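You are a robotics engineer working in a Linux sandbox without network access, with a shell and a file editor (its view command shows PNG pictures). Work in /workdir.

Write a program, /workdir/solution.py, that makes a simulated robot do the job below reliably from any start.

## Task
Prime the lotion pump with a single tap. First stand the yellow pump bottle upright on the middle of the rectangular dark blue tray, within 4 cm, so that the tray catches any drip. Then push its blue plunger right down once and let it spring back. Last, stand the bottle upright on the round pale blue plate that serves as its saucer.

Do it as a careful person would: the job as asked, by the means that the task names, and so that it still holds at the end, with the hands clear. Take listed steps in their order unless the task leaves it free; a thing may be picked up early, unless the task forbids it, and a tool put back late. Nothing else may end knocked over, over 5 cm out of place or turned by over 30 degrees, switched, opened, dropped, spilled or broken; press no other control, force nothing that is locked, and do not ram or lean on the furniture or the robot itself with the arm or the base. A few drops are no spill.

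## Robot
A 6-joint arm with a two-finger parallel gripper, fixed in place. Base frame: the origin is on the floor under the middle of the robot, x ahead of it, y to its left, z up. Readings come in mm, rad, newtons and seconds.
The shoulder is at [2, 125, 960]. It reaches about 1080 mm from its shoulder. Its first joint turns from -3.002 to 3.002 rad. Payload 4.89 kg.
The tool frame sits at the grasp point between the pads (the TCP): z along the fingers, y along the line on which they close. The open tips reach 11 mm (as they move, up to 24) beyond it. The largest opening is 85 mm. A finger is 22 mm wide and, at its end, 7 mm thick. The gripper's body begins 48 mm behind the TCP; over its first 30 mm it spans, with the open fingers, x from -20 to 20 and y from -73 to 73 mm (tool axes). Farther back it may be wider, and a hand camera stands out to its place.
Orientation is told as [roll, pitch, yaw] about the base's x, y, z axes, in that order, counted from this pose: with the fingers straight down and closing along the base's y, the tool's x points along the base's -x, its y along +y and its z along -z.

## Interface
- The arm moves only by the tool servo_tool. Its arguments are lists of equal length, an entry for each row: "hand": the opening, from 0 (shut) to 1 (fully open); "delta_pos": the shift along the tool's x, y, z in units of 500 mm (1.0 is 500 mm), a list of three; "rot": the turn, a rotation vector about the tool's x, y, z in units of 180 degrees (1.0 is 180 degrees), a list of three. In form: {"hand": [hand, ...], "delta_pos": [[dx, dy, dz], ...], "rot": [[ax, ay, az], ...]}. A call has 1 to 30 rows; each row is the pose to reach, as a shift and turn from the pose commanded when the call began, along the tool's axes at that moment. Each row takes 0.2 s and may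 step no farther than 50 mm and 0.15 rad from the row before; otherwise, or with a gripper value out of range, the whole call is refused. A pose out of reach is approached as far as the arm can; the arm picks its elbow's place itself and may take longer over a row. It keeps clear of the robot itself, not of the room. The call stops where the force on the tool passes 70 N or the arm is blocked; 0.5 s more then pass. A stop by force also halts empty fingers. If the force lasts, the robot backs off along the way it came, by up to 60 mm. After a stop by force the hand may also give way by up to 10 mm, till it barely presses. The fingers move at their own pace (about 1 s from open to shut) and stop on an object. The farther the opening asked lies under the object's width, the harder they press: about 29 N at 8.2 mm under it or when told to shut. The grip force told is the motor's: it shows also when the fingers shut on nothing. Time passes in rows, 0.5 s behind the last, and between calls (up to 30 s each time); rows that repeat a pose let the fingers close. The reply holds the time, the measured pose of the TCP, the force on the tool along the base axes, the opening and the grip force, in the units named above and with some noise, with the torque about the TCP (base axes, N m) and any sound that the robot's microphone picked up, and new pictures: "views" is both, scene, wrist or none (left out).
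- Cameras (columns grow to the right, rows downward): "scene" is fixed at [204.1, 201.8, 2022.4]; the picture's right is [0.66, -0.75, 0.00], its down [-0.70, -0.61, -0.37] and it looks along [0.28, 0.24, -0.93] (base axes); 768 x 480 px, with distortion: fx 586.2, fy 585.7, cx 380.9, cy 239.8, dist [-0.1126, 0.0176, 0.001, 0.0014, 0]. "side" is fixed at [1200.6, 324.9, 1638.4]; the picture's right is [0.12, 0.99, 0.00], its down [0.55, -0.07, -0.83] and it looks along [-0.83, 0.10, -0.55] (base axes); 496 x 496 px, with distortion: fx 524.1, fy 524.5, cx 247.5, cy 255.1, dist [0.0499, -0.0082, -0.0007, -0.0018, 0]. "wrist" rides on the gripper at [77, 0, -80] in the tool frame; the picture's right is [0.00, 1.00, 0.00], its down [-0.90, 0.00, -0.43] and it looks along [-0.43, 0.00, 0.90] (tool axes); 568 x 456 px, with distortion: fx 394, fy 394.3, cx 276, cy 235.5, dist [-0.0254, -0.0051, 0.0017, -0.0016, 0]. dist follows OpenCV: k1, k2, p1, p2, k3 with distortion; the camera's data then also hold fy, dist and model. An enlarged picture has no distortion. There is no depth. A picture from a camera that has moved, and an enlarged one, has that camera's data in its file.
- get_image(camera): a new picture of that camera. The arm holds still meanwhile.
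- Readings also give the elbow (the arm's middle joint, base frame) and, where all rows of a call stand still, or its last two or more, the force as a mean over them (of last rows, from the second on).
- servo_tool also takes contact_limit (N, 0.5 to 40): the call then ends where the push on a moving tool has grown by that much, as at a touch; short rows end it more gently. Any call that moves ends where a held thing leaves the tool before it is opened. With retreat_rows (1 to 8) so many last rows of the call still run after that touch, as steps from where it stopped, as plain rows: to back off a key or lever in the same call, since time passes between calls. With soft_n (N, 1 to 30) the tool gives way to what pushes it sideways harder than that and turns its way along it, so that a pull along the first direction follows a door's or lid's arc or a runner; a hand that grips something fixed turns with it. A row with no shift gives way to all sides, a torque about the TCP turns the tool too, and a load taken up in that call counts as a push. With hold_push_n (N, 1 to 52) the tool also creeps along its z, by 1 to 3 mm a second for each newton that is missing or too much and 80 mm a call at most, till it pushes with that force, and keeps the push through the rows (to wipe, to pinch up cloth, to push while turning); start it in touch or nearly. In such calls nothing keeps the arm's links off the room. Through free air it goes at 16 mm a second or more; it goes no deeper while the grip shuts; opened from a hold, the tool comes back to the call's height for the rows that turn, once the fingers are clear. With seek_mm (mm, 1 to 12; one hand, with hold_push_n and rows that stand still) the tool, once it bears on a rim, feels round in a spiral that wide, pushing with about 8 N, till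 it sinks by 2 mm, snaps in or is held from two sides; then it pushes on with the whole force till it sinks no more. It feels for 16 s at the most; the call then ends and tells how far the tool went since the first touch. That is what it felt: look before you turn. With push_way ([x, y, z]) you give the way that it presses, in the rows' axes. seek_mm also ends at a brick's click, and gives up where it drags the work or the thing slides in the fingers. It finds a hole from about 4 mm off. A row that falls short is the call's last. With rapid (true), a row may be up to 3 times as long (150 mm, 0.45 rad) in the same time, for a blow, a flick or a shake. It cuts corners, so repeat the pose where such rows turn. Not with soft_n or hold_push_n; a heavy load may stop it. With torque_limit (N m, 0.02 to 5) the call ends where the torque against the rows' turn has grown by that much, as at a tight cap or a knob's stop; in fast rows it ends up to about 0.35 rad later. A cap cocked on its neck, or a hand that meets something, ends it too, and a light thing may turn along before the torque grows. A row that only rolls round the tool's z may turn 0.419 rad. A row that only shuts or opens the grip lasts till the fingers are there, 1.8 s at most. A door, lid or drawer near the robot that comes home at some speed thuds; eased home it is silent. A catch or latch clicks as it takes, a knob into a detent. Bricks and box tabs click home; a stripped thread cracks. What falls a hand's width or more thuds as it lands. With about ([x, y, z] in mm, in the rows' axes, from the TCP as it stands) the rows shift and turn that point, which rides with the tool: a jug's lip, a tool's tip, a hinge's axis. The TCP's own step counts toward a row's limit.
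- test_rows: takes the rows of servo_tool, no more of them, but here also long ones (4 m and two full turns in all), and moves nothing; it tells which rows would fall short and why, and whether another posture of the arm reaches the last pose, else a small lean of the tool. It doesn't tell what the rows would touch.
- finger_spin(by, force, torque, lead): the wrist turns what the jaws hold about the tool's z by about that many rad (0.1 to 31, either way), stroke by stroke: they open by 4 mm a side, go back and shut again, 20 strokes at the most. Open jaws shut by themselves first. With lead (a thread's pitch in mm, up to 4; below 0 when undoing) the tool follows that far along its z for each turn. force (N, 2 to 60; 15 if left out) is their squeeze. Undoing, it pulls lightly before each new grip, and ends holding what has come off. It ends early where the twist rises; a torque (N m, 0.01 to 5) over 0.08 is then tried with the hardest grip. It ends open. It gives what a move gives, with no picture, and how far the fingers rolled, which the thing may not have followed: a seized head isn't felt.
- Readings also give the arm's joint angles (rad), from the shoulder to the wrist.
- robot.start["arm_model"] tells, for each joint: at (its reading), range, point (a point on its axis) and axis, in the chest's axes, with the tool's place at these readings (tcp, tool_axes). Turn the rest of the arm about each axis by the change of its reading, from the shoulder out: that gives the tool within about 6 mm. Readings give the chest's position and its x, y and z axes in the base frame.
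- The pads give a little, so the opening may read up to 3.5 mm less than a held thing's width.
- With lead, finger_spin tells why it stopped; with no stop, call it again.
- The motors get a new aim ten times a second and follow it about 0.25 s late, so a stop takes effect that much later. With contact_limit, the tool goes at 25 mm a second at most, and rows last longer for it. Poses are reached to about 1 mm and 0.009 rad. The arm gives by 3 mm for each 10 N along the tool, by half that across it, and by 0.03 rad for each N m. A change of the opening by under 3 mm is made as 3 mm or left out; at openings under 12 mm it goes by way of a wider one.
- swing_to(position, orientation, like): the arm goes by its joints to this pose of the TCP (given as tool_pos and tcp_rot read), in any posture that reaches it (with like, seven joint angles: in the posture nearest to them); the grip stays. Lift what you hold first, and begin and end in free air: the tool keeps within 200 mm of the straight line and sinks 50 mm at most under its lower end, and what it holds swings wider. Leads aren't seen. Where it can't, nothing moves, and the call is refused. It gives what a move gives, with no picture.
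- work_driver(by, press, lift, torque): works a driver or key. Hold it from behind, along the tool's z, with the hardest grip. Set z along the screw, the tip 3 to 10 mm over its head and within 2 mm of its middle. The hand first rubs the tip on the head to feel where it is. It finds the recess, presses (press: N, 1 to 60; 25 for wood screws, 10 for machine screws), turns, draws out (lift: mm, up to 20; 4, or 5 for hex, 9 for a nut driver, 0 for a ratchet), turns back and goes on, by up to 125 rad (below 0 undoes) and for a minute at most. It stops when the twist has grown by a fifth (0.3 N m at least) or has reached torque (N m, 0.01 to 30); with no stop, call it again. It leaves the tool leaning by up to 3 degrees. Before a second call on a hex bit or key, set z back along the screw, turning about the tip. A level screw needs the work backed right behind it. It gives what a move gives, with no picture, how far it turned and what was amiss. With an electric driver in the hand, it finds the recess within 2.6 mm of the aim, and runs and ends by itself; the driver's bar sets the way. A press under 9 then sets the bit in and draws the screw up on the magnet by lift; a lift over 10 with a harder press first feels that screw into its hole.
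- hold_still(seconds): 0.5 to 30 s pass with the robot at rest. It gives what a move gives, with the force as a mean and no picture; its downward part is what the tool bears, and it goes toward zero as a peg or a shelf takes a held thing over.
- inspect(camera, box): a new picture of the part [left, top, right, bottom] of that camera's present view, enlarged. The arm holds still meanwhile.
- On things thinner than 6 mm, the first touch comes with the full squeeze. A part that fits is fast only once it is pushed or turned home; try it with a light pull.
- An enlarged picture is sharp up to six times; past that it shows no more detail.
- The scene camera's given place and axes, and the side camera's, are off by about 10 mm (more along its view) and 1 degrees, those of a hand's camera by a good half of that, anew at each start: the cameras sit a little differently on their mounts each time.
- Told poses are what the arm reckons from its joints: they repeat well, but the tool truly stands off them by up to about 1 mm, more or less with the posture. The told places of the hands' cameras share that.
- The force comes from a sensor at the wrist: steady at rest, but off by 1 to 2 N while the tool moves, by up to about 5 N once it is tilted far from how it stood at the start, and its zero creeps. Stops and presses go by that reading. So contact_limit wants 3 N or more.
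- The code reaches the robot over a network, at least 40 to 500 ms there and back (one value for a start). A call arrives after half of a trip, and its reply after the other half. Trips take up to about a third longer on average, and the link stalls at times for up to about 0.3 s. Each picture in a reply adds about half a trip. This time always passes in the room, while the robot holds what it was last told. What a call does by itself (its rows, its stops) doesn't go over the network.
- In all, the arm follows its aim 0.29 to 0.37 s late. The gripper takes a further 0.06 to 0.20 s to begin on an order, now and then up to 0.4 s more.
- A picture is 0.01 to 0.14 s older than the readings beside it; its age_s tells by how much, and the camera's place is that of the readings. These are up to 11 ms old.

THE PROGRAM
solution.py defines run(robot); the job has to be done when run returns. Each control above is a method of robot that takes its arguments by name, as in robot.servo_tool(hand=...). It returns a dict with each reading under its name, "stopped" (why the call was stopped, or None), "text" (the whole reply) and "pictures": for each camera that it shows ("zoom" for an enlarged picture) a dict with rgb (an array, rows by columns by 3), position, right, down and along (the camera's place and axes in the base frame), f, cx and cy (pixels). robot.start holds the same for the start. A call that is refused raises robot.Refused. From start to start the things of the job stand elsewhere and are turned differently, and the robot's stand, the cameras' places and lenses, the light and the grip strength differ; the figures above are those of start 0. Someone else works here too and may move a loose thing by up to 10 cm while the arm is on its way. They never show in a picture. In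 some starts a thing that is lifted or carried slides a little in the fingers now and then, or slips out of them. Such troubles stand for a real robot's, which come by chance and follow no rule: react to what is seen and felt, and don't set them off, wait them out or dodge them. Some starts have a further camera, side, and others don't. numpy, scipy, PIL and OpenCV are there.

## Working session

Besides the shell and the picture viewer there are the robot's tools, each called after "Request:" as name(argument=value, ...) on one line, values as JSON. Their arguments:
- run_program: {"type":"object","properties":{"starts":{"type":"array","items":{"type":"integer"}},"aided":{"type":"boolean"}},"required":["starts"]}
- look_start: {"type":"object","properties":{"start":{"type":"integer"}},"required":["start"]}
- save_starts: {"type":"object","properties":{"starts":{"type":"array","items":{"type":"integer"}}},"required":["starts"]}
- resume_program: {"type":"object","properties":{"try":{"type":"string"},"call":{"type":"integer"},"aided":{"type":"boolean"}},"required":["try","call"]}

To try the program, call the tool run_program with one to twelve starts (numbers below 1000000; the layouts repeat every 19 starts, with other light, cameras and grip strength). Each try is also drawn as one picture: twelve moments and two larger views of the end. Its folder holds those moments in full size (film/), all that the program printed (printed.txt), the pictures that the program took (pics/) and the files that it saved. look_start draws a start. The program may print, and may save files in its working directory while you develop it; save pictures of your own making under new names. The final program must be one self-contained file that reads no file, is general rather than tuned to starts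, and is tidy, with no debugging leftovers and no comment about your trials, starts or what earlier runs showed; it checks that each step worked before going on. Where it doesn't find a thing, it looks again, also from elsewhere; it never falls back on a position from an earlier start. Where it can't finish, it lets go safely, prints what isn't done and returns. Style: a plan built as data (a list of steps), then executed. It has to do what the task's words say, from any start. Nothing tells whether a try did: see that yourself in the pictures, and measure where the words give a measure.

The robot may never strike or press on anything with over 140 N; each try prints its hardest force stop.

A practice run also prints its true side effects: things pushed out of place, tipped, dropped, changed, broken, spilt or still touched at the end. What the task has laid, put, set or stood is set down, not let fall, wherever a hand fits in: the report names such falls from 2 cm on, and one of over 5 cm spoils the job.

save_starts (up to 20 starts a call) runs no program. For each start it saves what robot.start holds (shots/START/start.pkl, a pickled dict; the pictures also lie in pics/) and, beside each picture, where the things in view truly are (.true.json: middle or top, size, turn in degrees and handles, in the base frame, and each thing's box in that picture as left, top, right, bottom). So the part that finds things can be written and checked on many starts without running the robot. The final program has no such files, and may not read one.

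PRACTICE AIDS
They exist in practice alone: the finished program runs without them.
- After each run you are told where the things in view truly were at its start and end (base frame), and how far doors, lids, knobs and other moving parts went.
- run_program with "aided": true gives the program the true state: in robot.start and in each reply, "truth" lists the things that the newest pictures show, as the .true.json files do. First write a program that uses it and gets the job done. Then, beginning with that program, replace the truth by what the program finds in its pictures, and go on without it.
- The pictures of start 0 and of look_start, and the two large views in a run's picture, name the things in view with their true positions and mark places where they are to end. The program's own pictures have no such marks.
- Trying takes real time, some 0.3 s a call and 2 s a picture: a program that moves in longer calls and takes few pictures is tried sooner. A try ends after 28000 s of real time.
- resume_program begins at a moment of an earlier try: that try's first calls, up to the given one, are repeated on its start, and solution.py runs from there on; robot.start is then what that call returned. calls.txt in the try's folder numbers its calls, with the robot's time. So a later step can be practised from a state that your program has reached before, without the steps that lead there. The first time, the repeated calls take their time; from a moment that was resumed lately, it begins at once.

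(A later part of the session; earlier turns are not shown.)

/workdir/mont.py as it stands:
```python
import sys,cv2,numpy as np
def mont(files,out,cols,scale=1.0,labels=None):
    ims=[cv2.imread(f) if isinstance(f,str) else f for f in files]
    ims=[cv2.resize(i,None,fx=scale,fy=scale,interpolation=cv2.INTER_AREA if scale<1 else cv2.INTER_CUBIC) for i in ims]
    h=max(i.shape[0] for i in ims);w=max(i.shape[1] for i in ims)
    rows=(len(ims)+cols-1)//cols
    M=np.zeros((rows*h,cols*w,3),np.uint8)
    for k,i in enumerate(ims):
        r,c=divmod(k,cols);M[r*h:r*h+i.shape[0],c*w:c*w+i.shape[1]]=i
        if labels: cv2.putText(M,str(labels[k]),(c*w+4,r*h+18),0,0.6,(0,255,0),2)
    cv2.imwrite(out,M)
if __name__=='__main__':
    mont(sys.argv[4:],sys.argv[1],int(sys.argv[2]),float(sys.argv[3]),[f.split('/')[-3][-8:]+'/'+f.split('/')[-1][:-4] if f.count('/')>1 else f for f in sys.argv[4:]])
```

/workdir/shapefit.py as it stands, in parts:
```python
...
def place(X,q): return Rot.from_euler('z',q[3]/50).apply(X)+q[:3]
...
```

View /workdir/v/a.png

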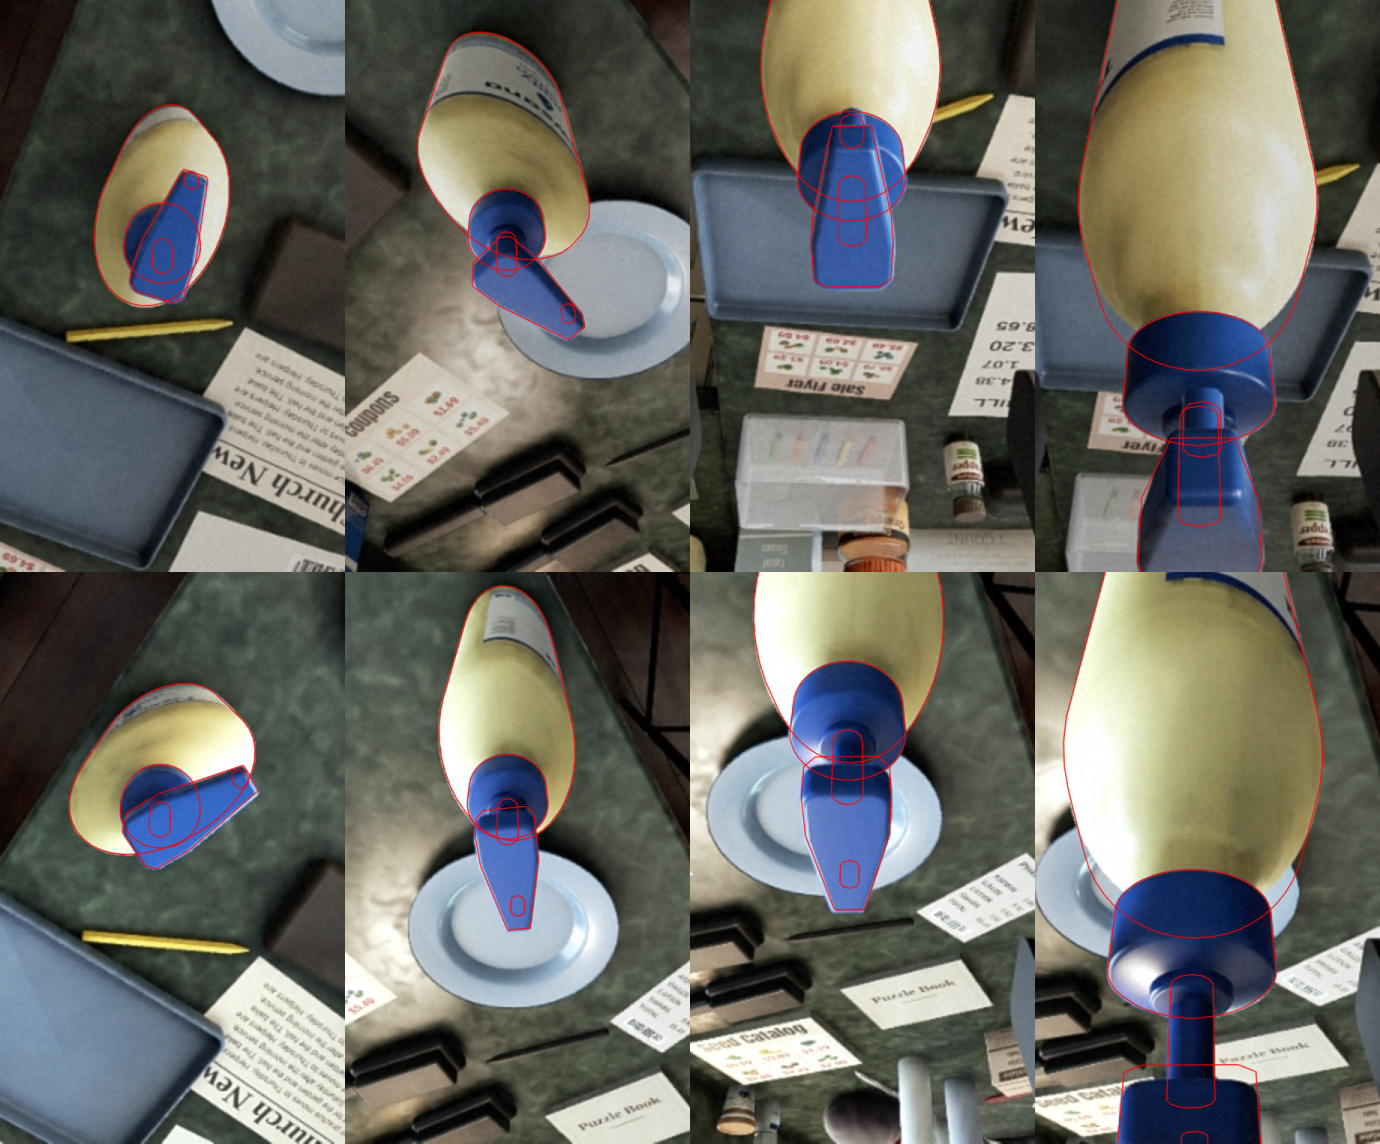

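```bash
cd /workdir; mkdir -p src; cat > src/a_vision.py <<'E'
"""Prime a lotion pump: bottle onto the tray, one tap on the plunger, bottle onto the plate.

Things are found by fitting the outlines of simple solid models to the pictures.
Lengths are in mm, angles in rad and forces in N; places are in the base frame.
A thing's pose is [x, y, z of the middle of its foot, tilt about x, tilt about y, yaw].
"""
from collections import namedtuple

import cv2
import numpy as np
from scipy.ndimage import map_coordinates
from scipy.optimize import least_squares
from scipy.spatial.transform import Rotation

UP = np.array([0.0, 0.0, 1.0])


def wrap(angle, period=2 * np.pi):
    return (angle + period / 2) % period - period / 2


def turn(axis, angle):
    return Rotation.from_euler(axis, angle).as_matrix()


def axes_of(pose):
    return Rotation.from_rotvec([pose[3], pose[4], 0.0]).as_matrix() @ turn("z", pose[5])


def pose_of(position, axes):
    hinge = np.cross(UP, axes[:, 2])
    tilt = hinge / max(np.linalg.norm(hinge), 1e-9) * np.arccos(np.clip(axes[2, 2], -1, 1))
    level = Rotation.from_rotvec(-tilt).as_matrix() @ axes
    return np.r_[position, tilt[:2], np.arctan2(level[1, 0], level[0, 0])]


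def placed(points, pose):
    return np.asarray(points, float) @ axes_of(pose).T + pose[:3]


def tilt_of(pose):
    return np.hypot(pose[3], pose[4])


def apart(a, b):
    """The level distance between two places."""
    return np.hypot(a[0] - b[0], a[1] - b[1])


# ---------------------------------------------------------------- the things' shapes

def oval(a, b, z, count=40):
    t = np.linspace(0, 2 * np.pi, count, endpoint=False)
    return np.c_[a * np.cos(t), b * np.sin(t), np.full(count, float(z))]


def rounded_box(a, b, radius, z):
    corner = oval(radius, radius, z, 24) @ turn("z", np.pi / 24).T
    return corner + np.sign(corner) * [a - radius, b - radius, 0]


def mirrored(points):
    return np.r_[points, np.multiply(points, [1, -1, 1])]


# A part is convex. Its colour is a mix of red, green and blue that falls off across its outline.
Part = namedtuple("Part", "points colour")
BLUE, YELLOW, PALE, SLATE = (-0.75, -0.75, 1.0), (0.6, 0.6, -1.0), (0.0, 0.0, 0.6), (-1.4, 0.0, 1.4)

HEAD_TOP = 250.0        # heights over the bottle's foot; the nozzle points along its x
COLLAR_MIDDLE = 211.0
COLLAR_WIDTH = 32.6
STROKE = 13.0
SHAPES = {
    "bottle": [
        Part(mirrored([(-9.8, 7.6, 250), (-7.8, 9.6, 250), (6, 9.6, 250), (37, 3.6, 250),
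                       (-11, 7.8, 248.8), (-7.8, 10.8, 248.8), (6, 10.8, 248.8), (38, 4.6, 248.8),
                       (-11, 7.8, 239.5), (-7.8, 10.8, 239.5), (6, 10.8, 239.5), (38, 4.6, 242)]), BLUE),
        Part(np.r_[oval(4.1, 4.1, 219, 12), oval(4.1, 4.1, 240, 12)], BLUE),
        Part(np.r_[oval(16.3, 16.3, 203.7), oval(16.3, 16.3, 217.2), oval(14.3, 14.3, 218.8),
                   oval(8, 8, 222, 12)], BLUE),
        Part(np.r_[oval(46, 29.7, 0), oval(49.8, 32.3, 7), oval(49.8, 32.3, 164), oval(44, 28.5, 176),
                   oval(35, 23.5, 184), oval(15, 12, 193)], YELLOW)],
    "tray": [Part(np.r_[rounded_box(120, 90, 12, 19), rounded_box(116, 86, 10, 1)], SLATE)],
    "plate": [Part(np.r_[oval(95, 95, 23.5, 72), oval(95, 95, 22, 72)], PALE)],
}
RIM = {"tray": 19.0, "plate": 23.5}
FLOOR = {"tray": 4.0, "plate": 5.0}


# ---------------------------------------------------------------- pictures

class View:
    """A picture with its camera. `mount` corrects the camera's told place: mrad and mm, in its own axes."""

    def __init__(self, picture, mount):
        self.rgb = cv2.GaussianBlur(picture["rgb"].astype(np.float32), (0, 0), 0.7)
        self.origin = np.array(picture["position"], float)
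        self.axes = np.array([picture[key] for key in ("right", "down", "along")], float)
        self.focal = np.array([picture["f"], picture.get("fy", picture["f"])], float)
        self.centre = np.array([picture["cx"], picture["cy"]], float)
        self.lens = np.array(picture.get("dist", np.zeros(5)), float)
        self.mount = mount
        self.hidden = np.zeros(self.rgb.shape[:2], np.uint8)
        self.hidden[:3] = self.hidden[-3:] = self.hidden[:, :3] = self.hidden[:, -3:] = 1

    def project(self, points, mount=None):
        mount = self.mount if mount is None else mount
        axes = Rotation.from_rotvec(mount[:3] / 1000).as_matrix() @ self.axes
        local = (points - self.origin) @ axes.T + mount[3:]
        depth = np.maximum(local[..., 2], 1.0)
        x, y = local[..., 0] / depth, local[..., 1] / depth
        k1, k2, p1, p2, k3 = self.lens
        r2 = np.minimum(x * x + y * y, 1.5)
        gain = 1 + r2 * (k1 + r2 * (k2 + r2 * k3))
        xs, ys = np.clip(x, -1.2, 1.2), np.clip(y, -1.2, 1.2)
        u = x * gain + 2 * p1 * xs * ys + p2 * (r2 + 2 * xs * xs)
        v = y * gain + 2 * p2 * xs * ys + p1 * (r2 + 2 * ys * ys)
        return np.clip(np.stack([u, v], -1) * self.focal + self.centre, -5000, 5000)

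    def at_height(self, pixel, z):
        """The place at height z that a pixel shows, or None if its ray doesn't go down to there."""
        flat = ((np.array(pixel, float) - self.centre) / self.focal).reshape(1, 1, 2)
        ray = np.r_[cv2.undistortPoints(flat, np.eye(3), self.lens).ravel(), 1.0]
        axes = Rotation.from_rotvec(self.mount[:3] / 1000).as_matrix() @ self.axes
        origin, ray = self.origin - self.mount[3:] @ axes, ray @ axes
        if ray[2] > -0.15 or origin[2] <= z:
            return None
        return origin + ray * (z - origin[2]) / ray[2]

    def scale(self, place):
        """Pixels to the mm at a place."""
        return self.focal[0] / max(np.linalg.norm(place - self.origin), 40.0)

    def cover(self, mask, points, margin):
        """Marks the outline of a convex solid in a mask, widened by some pixels."""
        hull = cv2.convexHull(np.round(self.project(points)).astype(np.int32))
        cv2.fillConvexPoly(mask, hull, 1)
        cv2.polylines(mask, [hull], True, 1, 2 * int(margin) + 1)

    def mask_with(self, bottle):
        """What the robot hides, and the bottle too if its pose is given."""
        mask = self.hidden.copy()
        if bottle is not None:
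            for part in SHAPES["bottle"]:
                self.cover(mask, placed(part.points, bottle), 4)
        return mask


def sample(image, pixels, outside):
    columns, rows = np.round(pixels[..., 0]).astype(int), np.round(pixels[..., 1]).astype(int)
    height, width = image.shape
    inside = (columns >= 0) & (columns < width) & (rows >= 0) & (rows < height)
    return np.where(inside, image[rows.clip(0, height - 1), columns.clip(0, width - 1)], outside)


# ---------------------------------------------------------------- fitting outlines

# Points of a model's outline, with the edges that a picture shows next to them.
Edges = namedtuple("Edges", "points pixels normals found offsets part share")
Sighting = namedtuple("Sighting", "view name mask")
Fit = namedtuple("Fit", "pose support share")


def find_edges(sighting, pose, reach):
    """Walks round the thing's outline and looks for its edge up to `reach` pixels to either side."""
    view, parts = sighting.view, SHAPES[sighting.name]
    steps = np.arange(-reach - 1.5, reach + 1.51, 0.5)
    columns, total = [], 0
    for index, part in enumerate(parts):
        flat = view.project(placed(part.points, pose))
        first = cv2.convexHull(flat.astype(np.float32), returnPoints=False).ravel()
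        second = np.roll(first, -1)
        lengths = np.maximum(np.linalg.norm(flat[second] - flat[first], axis=1), 1e-6)
        along = np.r_[0, np.cumsum(lengths)]
        stations = np.arange(0, along[-1], max(2.0, along[-1] / 110))
        side = np.searchsorted(along, stations, "right") - 1
        blend = ((stations - along[side]) / lengths[side])[:, None]
        a, b = first[side], second[side]
        pixels = flat[a] * (1 - blend) + flat[b] * blend
        normals = ((flat[b] - flat[a]) / lengths[side, None])[:, ::-1] * [1, -1]
        own = np.zeros_like(sighting.mask)
        for other in parts:
            if other is not part and other.colour == BLUE:
                view.cover(own, placed(other.points, pose), 1)
        bare = sample(own, pixels, 0) == 0
        seen = bare & (sample(sighting.mask, pixels, 1) == 0)
        total += bare.sum()
        points = (part.points[a] * (1 - blend) + part.points[b] * blend)[seen]
        pixels, normals = pixels[seen], normals[seen]
        lines = pixels[:, None] + steps[None, :, None] * normals[:, None]
        shade = view.rgb @ np.float32(part.colour)
        profile = map_coordinates(shade, [lines[..., 1], lines[..., 0]], order=1, mode="nearest")
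        drop, places = profile[:, :-4] - profile[:, 4:], steps[2:-2]
        best = np.argmax((drop * np.exp(-0.5 * (places / reach) ** 2))[:, 1:-1], axis=1) + 1
        before, peak, after = (drop[np.arange(len(best)), best + k] for k in (-1, 0, 1))
        bend = np.minimum(before - 2 * peak + after, -1e-6)
        offsets = places[best] + 0.5 * np.clip(0.5 * (before - after) / bend, -1, 1)
        columns.append((points, pixels + offsets[:, None] * normals, normals, peak > 7, offsets,
                        np.full(len(best), index)))
    joined = [np.concatenate(column) for column in zip(*columns)]
    return Edges(*joined, len(joined[0]) / max(total, 1))


def judge(sighting, pose):
    """How much of the visible outline lies on an edge, and how much of the outline is visible."""
    scale = sighting.view.scale(placed(SHAPES[sighting.name][0].points[0], pose))
    edges = find_edges(sighting, pose, 4.0 + 2.0 * scale)
    if len(edges.points) < 15:
        return Fit(pose, 0.0, 0.0)
    return Fit(pose, np.mean(edges.found & (np.abs(edges.offsets) < 1.2 + 0.7 * scale)), edges.share)


def fit_outlines(sightings, poses, slack, reaches=(9.0, 6.0, 4.0, 2.5, 1.5), calibrate=False):
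    """Shifts the poses, by about `slack`, till the outlines lie on the edges within `reaches` (mm).

    To calibrate, the camera's mount is fitted too and all things stand on one level.
    Returns the poses and the mount.
    """
    names = list(poses)
    start = np.concatenate([sightings[0].view.mount] + [poses[name] for name in names])
    spread = np.r_[[9, 9, 9, 5, 5, 5] if calibrate else np.zeros(6), np.tile(slack, len(names))]
    prior = np.r_[np.zeros(6), start[6:]]
    free = spread > 0

    def unpack(shifts):
        values = start.copy()
        values[free] += shifts * spread[free]
        return values, dict(zip(names, values[6:].reshape(-1, 6)))

    shifts = np.zeros(free.sum())
    for reach in reaches:
        values, fitted = unpack(shifts)
        matches = []
        for sighting in sightings:
            sighting.view.mount[:] = values[:6]
            pose = fitted[sighting.name]
            scale = sighting.view.scale(placed(SHAPES[sighting.name][0].points[0], pose))
            pixels = max(2.0, reach * scale + 1)
            matches.append((sighting, find_edges(sighting, pose, pixels), pixels / 3, np.hypot(0.7, 0.6 * scale)))

        def misfit(trial):
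            values, fitted = unpack(trial)
            terms = [(values - prior)[free] / spread[free]]
            if calibrate:
                terms.append(np.diff(values[8::6]))
            for sighting, edges, soft, noise in matches:
                pixels = sighting.view.project(placed(edges.points, fitted[sighting.name]), values[:6])
                gap = ((pixels - edges.pixels) * edges.normals).sum(axis=1)[edges.found] / soft
                terms.append(0.5 * soft / noise * np.sign(gap) * np.sqrt(np.log1p(gap ** 2)))
            return np.concatenate(terms)

        shifts = least_squares(misfit, shifts, diff_step=None, max_nfev=6).x
    values, fitted = unpack(shifts)
    sightings[0].view.mount[:] = values[:6]
    return fitted


# ---------------------------------------------------------------- first guesses

def guess_flat(sighting, level, middle, radius):
    """Slides the tray's or the plate's rim over a plan of the counter. Returns a score and a pose."""
    view, name, cell = sighting.view, sighting.name, 4.0
    ticks = np.arange(-radius - 160, radius + 160, cell)
    east, north = np.meshgrid(middle[0] + ticks, middle[1] + ticks)
    pixels = view.project(np.dstack([east, north, np.full_like(east, level + RIM[name])])).astype(np.float32)
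    logs = np.log(cv2.GaussianBlur(view.rgb, (0, 0), 1.2 * view.scale(np.r_[middle[:2], level])) + 15)
    shade = logs[..., 2] - logs[..., 0] if name == "tray" else 0.4 * logs[..., 2]
    plan = cv2.remap(shade, pixels, None, cv2.INTER_LINEAR, borderMode=cv2.BORDER_REPLICATE)
    seen = cv2.erode((sample(sighting.mask, pixels, 1) == 0).astype(np.float32), np.ones((3, 3)))
    plan = cv2.GaussianBlur(plan, (0, 0), 1.0)
    slopes = [cv2.Sobel(plan, cv2.CV_32F, dx, 1 - dx) / 8 for dx in (1, 0)]
    slopes = [slope * seen / np.sqrt(slopes[0] ** 2 + slopes[1] ** 2 + 0.03 ** 2) for slope in slopes]
    outside = np.hypot(east - middle[0], north - middle[1]) > radius
    best = (0.0, None)
    for yaw in np.arange(0, np.pi, np.pi / 30) if name == "tray" else [0.0]:
        stencil = np.zeros((81, 81), np.uint8)
        rim = (SHAPES[name][0].points @ turn("z", yaw).T)[:, :2] / cell + 40
        cv2.fillConvexPoly(stencil, cv2.convexHull(np.round(rim * 16).astype(np.int32)), 255, cv2.LINE_AA, 4)
        kernels = [cv2.Sobel(stencil, cv2.CV_32F, dx, 1 - dx) for dx in (1, 0)]
        weight = np.hypot(*kernels)
        match = sum(cv2.filter2D(slope, -1, kernel, borderType=cv2.BORDER_CONSTANT)
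                    for slope, kernel in zip(slopes, kernels))
        visible = cv2.filter2D(seen, -1, weight, borderType=cv2.BORDER_CONSTANT)
        score = np.where(outside, 0, match / (np.maximum(visible, 0) + 0.25 * weight.sum()))
        spot = np.unravel_index(np.argmax(score), score.shape)
        if score[spot] > best[0]:
            best = (score[spot], np.array([east[spot], north[spot], level, 0, 0, yaw]))
    return best


def colour_maps(view):
    """How much each pixel looks like the pump's blue and like the bottle's yellow, from 0 to 1."""
    red, green, blue = view.rgb.transpose(2, 0, 1)
    pump = np.clip(((blue - 0.75 * (red + green)) / (blue + 25) - 0.1) / 0.16, 0, 1)
    cream = np.minimum(red, green)
    tint = np.clip(((cream - blue) / (cream + 25) - 0.08) / 0.12, 0, 1)
    body = np.maximum(tint * (green > 0.8 * red) * np.clip(cream / 40 - 1, 0, 1), 0.6 * (cream > 240))
    return pump, body


def guess_standing_bottle(view, level, middle, radius):
    """Tries the bottle round each patch of the pump's blue. Returns the likeliest poses."""
    pump, body = colour_maps(view)
    marks = [
        (pump, 1.0, np.r_[mirrored([(-8, 7, 248), (0, 8, 248), (8, 7, 248), (18, 5, 248), (27, 3, 248),
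                                    (34, 2, 248)]), oval(13, 13, 212, 8)]),
        (pump, -0.7, mirrored([(44, 3, 246), (34, 12, 246), (22, 15, 246), (-24, 4, 246), (-32, 0, 246)])),
        (body, 1.0, np.r_[oval(44, 28, 168, 16), oval(36, 23, 180, 8)])]
    ticks = np.arange(-27, 28, 3.0)
    shifts = np.array([(x, y, 0.0) for x in ticks for y in ticks])
    _, _, stats, centres = cv2.connectedComponentsWithStats(((pump > 0.7) & (view.hidden == 0)).astype(np.uint8))
    guesses = []
    for area, centre in zip(stats[1:, cv2.CC_STAT_AREA], centres[1:]):
        spot = view.at_height(centre, level + 232)
        if spot is None or apart(spot, middle) > radius or not 120 < area / view.scale(spot) ** 2 < 4000:
            continue
        feet = np.r_[spot[:2], level] + shifts
        trials = []
        for yaw in np.arange(0, 2 * np.pi, np.pi / 12):
            score = sum(weight * sample(image, view.project(feet[:, None] + points @ turn("z", yaw).T), 0).mean(1)
                        for image, weight, points in marks)
            trials.append((score.max(), np.r_[feet[score.argmax()], 0, 0, yaw]))
        trials.sort(key=lambda trial: -trial[0])
        guesses += [trials[0], next(t for t in trials if abs(wrap(t[1][5] - trials[0][1][5])) > 1.0)]
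    guesses.sort(key=lambda guess: -guess[0])
    return [pose for score, pose in guesses[:3] if score > 0.8]
E
cat > src/b_arm.py <<'E'


# ---------------------------------------------------------------- the arm

FINGERS_DOWN = np.diag([-1.0, 1.0, -1.0])
ROW_TIME = 0.2


def tool_axes(yaw, lean):
    """Fingers down, the camera on the side away from `yaw`, the tips leaning out towards it."""
    return turn("z", yaw) @ turn("y", -lean) @ FINGERS_DOWN


def tip_reach(width):
    """How far the fingertips stand out beyond the tool's point at this opening."""
    return np.sqrt(57.0 ** 2 - (width / 2 - 5) ** 2) - 32.0


class Arm:
    """Straight moves to poses in the base frame, the last readings, and pictures with the robot masked."""

    def __init__(self, robot):
        self.robot = robot
        self.reading = robot.start
        self.opening = 1.0
        self.mount = np.zeros(6)
        self.model = robot.start["arm_model"]
        self.chest = np.array(robot.start["chest position"], float)
        wrist = robot.start["pictures"]["wrist"]
        self.camera = (np.array(wrist["position"]) - self.position) @ self.axes
        self.gaze = np.array(wrist["along"]) @ self.axes

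    @property
    def position(self):
        return np.array(self.reading["tool_pos"], float)

    @property
    def axes(self):
        return Rotation.from_euler("xyz", self.reading["tcp_rot"]).as_matrix() @ FINGERS_DOWN

    @property
    def width(self):
        return self.reading["gripper_width"]

    @property
    def push(self):
        """The upward force on the tool."""
        return self.reading.get("mean force", self.reading["wrist_force"])[2]

    def bearing(self, place):
        """The direction in which the arm reaches out to a place."""
        offset = place[:2] - self.chest[:2] - self.model["point"][0][:2]
        return np.arctan2(offset[1], offset[0])

    def _step_to(self, position, axes):
        return (position - self.position) @ self.axes, Rotation.from_matrix(self.axes.T @ axes).as_rotvec()

    def _rows(self, steps):
        return {"hand": [float(self.opening)] * len(steps),
                "delta_pos": [(shift / 500).tolist() for shift, _ in steps],
                "rot": [(spin / np.pi).tolist() for _, spin in steps]}

    def can_reach(self, *poses):
        reply = self.robot.test_rows(**self._rows([self._step_to(*pose) for pose in poses]))
        return not str(reply.get("would fall short", "")).startswith("row")

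    def move(self, position, axes=None, speed=170.0, spin_rate=0.65, rest=0, **options):
        """Goes straight to a pose and stays for `rest` rows. Returns why it was stopped, or None."""
        axes = self.axes if axes is None else axes
        while True:
            shift, spin = self._step_to(position, axes)
            seconds = max(np.linalg.norm(shift) / speed, np.linalg.norm(spin) / spin_rate)
            count = max(1, int(np.ceil(seconds / ROW_TIME)))
            shares = [min(row / count, 1.0) for row in range(1, count + rest + 1)][:30]
            self.reading = self.robot.servo_tool(**self._rows([(shift * s, spin * s) for s in shares]), **options)
            if self.reading["stopped"] or count + rest <= 30:
                return self.reading["stopped"]

    def rise(self, height, **options):
        return self.move(self.position + height * UP, **options)

    def set_fingers(self, opening):
        self.opening = opening
        self.move(self.position)

    def joint_places(self):
        """Points along the arm, from its base to the tool."""
        points = np.array(self.model["point"] + [self.model["tcp"]], float)
        axes = np.array(self.model["axis"], float)
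        for joint, change in enumerate(np.subtract(self.reading["joint angles"], self.model["at"])):
            swing = Rotation.from_rotvec(axes[joint] * change).as_matrix()
            points[joint + 1:] = (points[joint + 1:] - points[joint]) @ swing.T + points[joint]
            axes[joint + 1:] = axes[joint + 1:] @ swing.T
        upper_arm = points[3] + axes[3] * ((points[1] - points[3]) @ axes[3])
        wrist = points[6] + axes[6] * ((points[5] - points[6]) @ axes[6])
        return np.array([*points[:2], upper_arm, *points[3:6], wrist, points[7]]) + self.chest

    def view(self, camera, picture=None):
        if picture is None:
            self.reading = self.robot.get_image(camera=camera)
            picture = self.reading["pictures"][camera]
        if camera == "wrist":
            view = View(picture, self.mount)
            inner, tip = self.width / 2, tip_reach(self.width)
            finger = np.array([(x, y, z) for x in (-13, 13) for y, z in
                               ((inner - 1, tip + 1), (inner + 11, tip + 1), (inner - 1, -45), (inner + 36, -45))])
            for side in (1, -1):
                solid = (finger * [1, side, 1]) @ self.axes.T + self.position
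                view.cover(view.hidden, solid, 5 if self.mount.any() else 25)
        else:
            view = View(picture, np.zeros(6))
            ball = 85.0 * np.r_[oval(1, 1, 0, 12), oval(0.7, 0.7, 0.7, 8), oval(0.7, 0.7, -0.7, 8), [UP, -UP]]
            places = self.joint_places()
            for a, b in zip(places, places[1:]):
                view.cover(view.hidden, np.r_[a + ball, b + ball], 0)
        return view
E
cat > dev.py <<'E'
import pickle,json,glob,time,numpy as np
exec(open('src/a_vision.py').read()+open('src/b_arm.py').read())
class Fake:
    def __init__(s,start): s.start=start
def truth_of(T):
    o={}
    if 'lotion pump bottle' in T:
        b=T['lotion pump bottle'];o['bottle']=np.r_[b['centre'][:2],b['centre'][2]-111,0,0,np.radians(b['yaw']+180)]
    if 'plastic tray inside' in T: t=T['plastic tray inside'];o['tray']=np.r_[t['top'][:2],910,0,0,np.radians(t['yaw'])]
    if 'side plate' in T: o['plate']=np.r_[T['side plate']['centre'][:2],910,0,0,0]
    return o
def shot(s):
    st=pickle.load(open(f'shots/{s}/start.pkl','rb'));T={}
    for f in glob.glob(f'shots/{s}/pics/*.true.json'):
        for t in json.load(open(f))['things']: T[t['name']]=t
    return st,truth_of(T)
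def draw(view,poses,k=1):
    im=np.ascontiguousarray(view.rgb[...,::-1].clip(0,255).astype('u1'));im[view.hidden>0]=im[view.hidden>0]//2+np.uint8([50,0,50])
    im=cv2.resize(im,None,fx=k,fy=k)
    for n,p in poses.items():
        if p is None: continue
        for part in SHAPES[n]: cv2.polylines(im,[cv2.convexHull(((view.project(placed(part.points,p))*k+(k-1)/2)*16).astype('i4'))],True,(0,0,255),1,cv2.LINE_AA,4)
    return im
E
cat > t_scene.py <<'E'
import sys
from dev import *
from mont import mont
ims=[]
cam=sys.argv[1]
for s in map(int,sys.argv[2:]):
    st,T=shot(s)
    if cam not in st['pictures']: print(s,'none');continue
    arm=Arm(Fake(st));v=arm.view(cam,st['pictures'][cam]);t0=time.time();out=f'{s:3d}';P={}
    for n in('plate','tray'):
        sg=Sighting(v,n,v.hidden);sc,p=guess_flat(sg,910,arm.chest,1100)
        p=fit_outlines([sg],{n:p},[30,30,20,0,0,.2 if n=='tray' else 0])[n];f=judge(sg,p);P[n]=p
        out+=f' | {n} {sc:.2f} sup {f.support:.2f} sh {f.share:.2f} err {apart(p,T[n]):.0f} z {p[2]-910:.0f}'
    sg=Sighting(v,'bottle',v.hidden);out+=' | b'
    for p in guess_standing_bottle(v,910,arm.chest,1100):
        p=fit_outlines([sg],{'bottle':p},[30,30,10,0,0,.5])['bottle'];f=judge(sg,p);P.setdefault('bottle',p)
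        out+=f' ({f.support:.2f} e{apart(p,T["bottle"]):.0f} y{np.degrees(wrap(p[5]-T["bottle"][5])):.0f})'
    print(out,f'{time.time()-t0:.1f}s');ims.append(draw(v,P))
mont(ims[:6],'v/a.png',3,.66)
E
python3 t_scene.py scene $(seq 0 18)
```

```text
Traceback (most recent call last):
  File "/workdir/t_scene.py", line 12, in <module>
    p=fit_outlines([sg],{n:p},[30,30,20,0,0,.2 if n=='tray' else 0])[n];f=judge(sg,p);P[n]=p
      ~~~~~~~~~~~~^^^^^^^^^^^^^^^^^^^^^^^^^^^^^^^^^^^^^^^^^^^^^^^^^^
  File "<string>", line 240, in fit_outlines
  File "<string>", line 178, in find_edges
IndexError: index 74 is out of bounds for axis 0 with size 74
```

View /workdir/v/a.png

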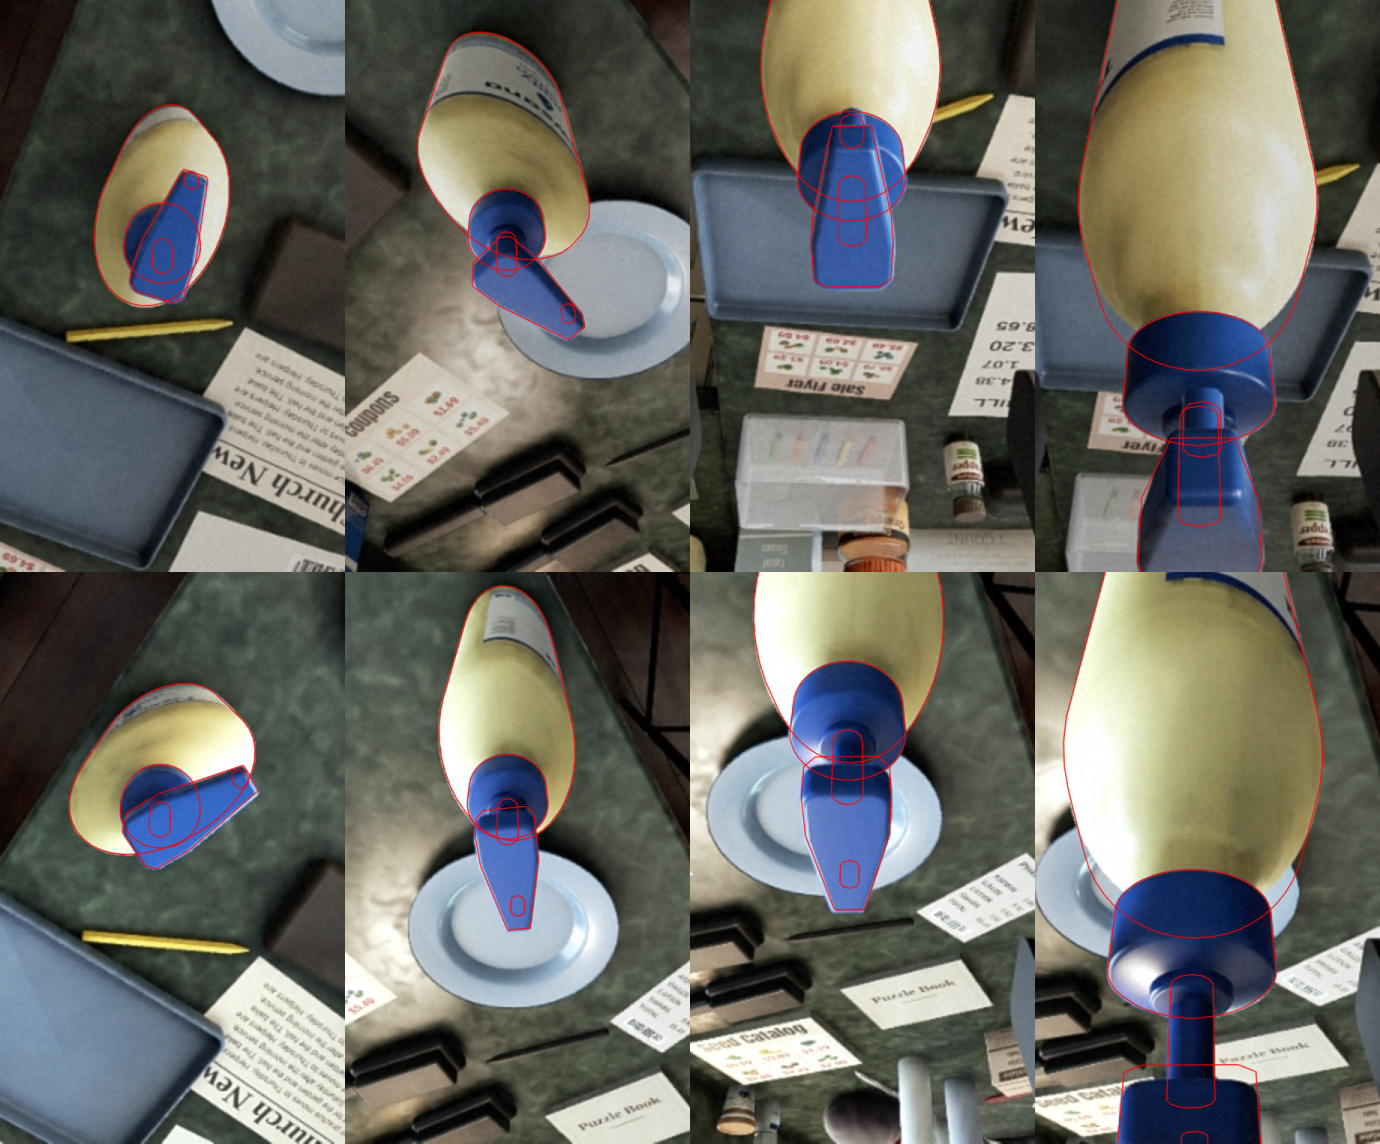

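```bash
cd /workdir; python3 - <<'E'
s=open('src/a_vision.py').read()
s=s.replace("stations = np.arange(0, along[-1], max(2.0, along[-1] / 110))","stations = np.linspace(0, along[-1], int(np.clip(along[-1] / 2, 4, 110)), endpoint=False)")
s=s.replace("least_squares(misfit, shifts, diff_step=None, max_nfev=6)","least_squares(misfit, shifts, max_nfev=6)")
open('src/a_vision.py','w').write(s)
E
python3 t_scene.py scene $(seq 0 18)
```

```text
  0 | plate 0.66 sup 1.00 sh 1.00 err 24 z -23 | tray 0.60 sup 1.00 sh 0.65 err 20 z -10 | b (0.99 e14 y1) (0.76 e13 y-180) 1.8s
  1 | plate 0.73 sup 1.00 sh 1.00 err 12 z -3 | tray 0.69 sup 0.98 sh 1.00 err 9 z 17 | b (0.97 e9 y-1) (0.81 e9 y179) 1.7s
  2 | plate 0.72 sup 1.00 sh 1.00 err 9 z -9 | tray 0.70 sup 0.96 sh 1.00 err 8 z 11 | b (1.00 e9 y2) (0.78 e9 y-178) 1.9s
  3 | plate 0.65 sup 1.00 sh 1.00 err 30 z -24 | tray 0.71 sup 0.96 sh 1.00 err 24 z 4 | b (0.95 e25 y1) (0.81 e26 y-179) 1.7s
  4 | plate 0.74 sup 1.00 sh 1.00 err 11 z -6 | tray 0.71 sup 0.98 sh 1.00 err 12 z 12 | b (1.00 e10 y0) (0.80 e10 y-180) 1.8s
  5 | plate 0.76 sup 1.00 sh 1.00 err 21 z 13 | tray 0.69 sup 0.97 sh 1.00 err 21 z 23 | b (1.00 e25 y1) (0.20 e31 y-58) 1.9s
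  6 | plate 0.76 sup 1.00 sh 1.00 err 18 z 6 | tray 0.72 sup 0.95 sh 1.00 err 21 z 12 | b (1.00 e17 y3) (1.00 e19 y1) 1.7s
  7 | plate 0.76 sup 1.00 sh 1.00 err 30 z 2 | tray 0.70 sup 0.97 sh 1.00 err 29 z 15 | b (0.85 e28 y2) (0.72 e28 y-179) 1.7s
  8 | plate 0.72 sup 1.00 sh 1.00 err 4 z -12 | tray 0.70 sup 0.98 sh 0.96 err 4 z 6 | b (1.00 e0 y-0) (0.84 e0 y180) (0.17 e436 y74) 2.0s
  9 | plate 0.76 sup 1.00 sh 1.00 err 6 z 7 | tray 0.71 sup 0.97 sh 1.00 err 8 z 18 | b (0.99 e4 y-1) (0.84 e4 y178) 1.8s
 10 | plate 0.74 sup 1.00 sh 1.00 err 40 z -2 | tray 0.70 sup 0.96 sh 1.00 err 37 z 28 | b (0.92 e35 y1) (0.77 e35 y179) 1.8s
 11 | plate 0.72 sup 1.00 sh 1.00 err 25 z -17 | tray 0.70 sup 0.96 sh 1.00 err 23 z -0 | b (1.00 e22 y-0) (0.84 e22 y180) 1.8s
 12 | plate 0.74 sup 1.00 sh 1.00 err 16 z -7 | tray 0.71 sup 0.98 sh 1.00 err 14 z 12 | b (1.00 e17 y0) (0.78 e17 y-179) 1.8s
 13 | plate 0.77 sup 1.00 sh 1.00 err 11 z 14 | tray 0.71 sup 0.97 sh 1.00 err 10 z 27 | b (0.97 e7 y0) (0.82 e9 y-180) 1.8s
 14 | plate 0.73 sup 1.00 sh 1.00 err 14 z -10 | tray 0.70 sup 0.97 sh 0.97 err 13 z 8 | b (1.00 e15 y0) (0.80 e15 y-179) 1.7s
 15 | plate 0.74 sup 1.00 sh 1.00 err 9 z -9 | tray 0.69 sup 0.97 sh 0.99 err 7 z 6 | b (0.98 e5 y-1) (0.25 e17 y-137) 1.8s
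 16 | plate 0.75 sup 1.00 sh 1.00 err 10 z 4 | tray 0.70 sup 0.96 sh 1.00 err 6 z 26 | b (1.00 e10 y-1) (0.86 e10 y-179) 1.6s
 17 | plate 0.69 sup 1.00 sh 1.00 err 14 z -19 | tray 0.69 sup 0.98 sh 1.00 err 13 z -8 | b (0.98 e8 y0) (0.28 e19 y131) 1.6s
 18 | plate 0.68 sup 1.00 sh 1.00 err 26 z -18 | tray 0.69 sup 0.97 sh 1.00 err 24 z -9 | b (0.97 e20 y2) (0.88 e18 y-3) 1.8s
```

```bash
cd /workdir; python3 - <<'E'
s=open('src/a_vision.py').read()
i=s.index('def fit_outlines');j=s.index('# ---------------------------------------------------------------- first guesses')
s=s[:i]+'''def fit_outlines(sightings, poses, slack, reaches=(9.0, 6.0, 4.0, 2.5, 1.5), calibrate=False):
    """Shifts the poses, each by about its `slack`, till the outlines lie on the edges within `reaches` (mm).

    To calibrate, the camera's mount is fitted too, in place, and all things stand on one level.
    """
    names, mount = list(poses), sightings[0].view.mount
    values = np.concatenate([mount] + [poses[name] for name in names])
    prior = np.r_[np.zeros(6), values[6:]]
    spread = np.concatenate([MOUNT_SLACK if calibrate else np.zeros(6)] + [slack[name] for name in names])
    free = np.flatnonzero(spread)

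    def poses_in(vector):
        return dict(zip(names, vector[6:].reshape(-1, 6)))

    for reach in reaches:
        matches, softness, noise = [], [], []
        for sighting in sightings:
            pose = poses_in(values)[sighting.name]
            scale = scale_at(sighting, pose)
            pixels = max(2.0, reach * scale + 1)
            edges = find_edges(sighting, pose, pixels)
            matches.append((sighting, edges))
            softness += [pixels / 3] * edges.found.sum()
            noise += [2 * np.hypot(0.7, 0.6 * scale)] * edges.found.sum()

        def misfit(vector):
            gaps = []
            for sighting, edges in matches:
                points = placed(edges.points, poses_in(vector)[sighting.name])
                across = (sighting.view.project(points, vector[:6]) - edges.pixels) * edges.normals
                gaps.append(across.sum(axis=1)[edges.found])
            levels = np.diff(vector[8::6]) * calibrate
            return np.concatenate(gaps + [(vector - prior)[free] / spread[free], levels])

        base = misfit(values)
        slopes = np.array([misfit(values + 1e-3 * row) - base for row in np.diag(spread)[free]]).T / 1e-3
        step, weights, count = np.zeros(len(free)), np.ones(len(base)), len(noise)
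        for _ in range(8):
            gaps = (base + slopes @ step)[:count]
            weights[:count] = 1 / (np.array(noise) * np.sqrt(1 + (gaps / np.array(softness)) ** 2))
            step = np.linalg.lstsq(slopes * weights[:, None], -base * weights, rcond=None)[0]
        values[free] += step * spread[free]
        mount[:] = values[:6]
    return poses_in(values)


'''+s[j:]
s=s.replace("from scipy.optimize import least_squares\n","")
s=s.replace('''def judge(sighting, pose):
    """How much of the visible outline lies on an edge, and how much of the outline is visible."""
    scale = sighting.view.scale(placed(SHAPES[sighting.name][0].points[0], pose))
''','''def scale_at(sighting, pose):
    return sighting.view.scale(placed(SHAPES[sighting.name][0].points.mean(axis=0), pose))


def judge(sighting, pose):
    """How much of the visible outline lies on an edge, and how much of the outline is visible."""
    scale = scale_at(sighting, pose)
''')
s=s.replace('''Fit = namedtuple("Fit", "pose support share")
''','''Fit = namedtuple("Fit", "pose support share")
MOUNT_SLACK = np.array([9.0, 9.0, 9.0, 5.0, 5.0, 5.0])
''')
open('src/a_vision.py','w').write(s)
s=open('t_scene.py').read()
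s=s.replace("[30,30,20,0,0,.2 if n=='tray' else 0]","{n:[30,30,20,0,0,.2 if n=='tray' else 0]}").replace("[30,30,10,0,0,.5]","{'bottle':[30,30,10,0,0,.5]}")
open('t_scene.py','w').write(s)
E
cat > t_shape2.py <<'E'
from dev import *
from mont import mont
rows={'tray':[],'plate':[]};ims=[]
for s in range(7,19):
    st,_=shot(s);arm=Arm(Fake(st));P=pickle.load(open(f'runs/005_start{s}/pics.pkl','rb'));T=truth_of(P[0][3]);V=[]
    for t,c,p,_,r in P[:5]: arm.reading=r;V.append(arm.view('wrist',p))
    fit_outlines([Sighting(v,'bottle',v.hidden) for v in V],{'bottle':T['bottle']},{'bottle':[.4,.4,.1,0,0,.01]},(14,9,6,4,2.5,1.5,1.5),True)
    for v in V[:4]:
        for n in rows:
            e=find_edges(Sighting(v,n,v.mask_with(T['bottle'])),T[n],4)
            if not e.found.any(): continue
            X=e.points[e.found];N=e.normals[e.found];u=v.project(placed(X,T[n]));g=((e.pixels[e.found]-u)*N).sum(1)
            top=(X[:,2]>10)*1.;Z=0*top
            if n=='tray': D=[np.c_[np.sign(X[:,0])*top,Z,Z],np.c_[Z,np.sign(X[:,1])*top,Z],np.c_[Z,Z,top],np.c_[np.sign(X[:,:2])*(1-top[:,None]),Z]]
            else: D=[np.c_[X[:,:2]/95,Z],np.c_[Z,Z,top]]
            rows[n].append(np.c_[np.array([((v.project(placed(X+d,T[n]))-u)*N).sum(1) for d in D]).T,g])
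    if s in(9,15):
        im=draw(V[0],T,2);ims.append(im[200:750])
for n,r in rows.items():
    r=np.concatenate(r);w=np.ones(len(r))
    for _ in range(10):
        x=np.linalg.lstsq(r[:,:-1]*w[:,None],r[:,-1]*w,rcond=None)[0];e=r[:,:-1]@x-r[:,-1];w=1/np.sqrt(1+(e/.6)**2)
    print(n,x.round(2),np.median(abs(e)))
mont(ims,'v/a.png',1)
E
python3 t_shape2.py
```

```text
tray [0.37 1.28 0.5  0.83] 0.6534955339533476
plate [-0.73 -3.14] 0.6047423835952368
```

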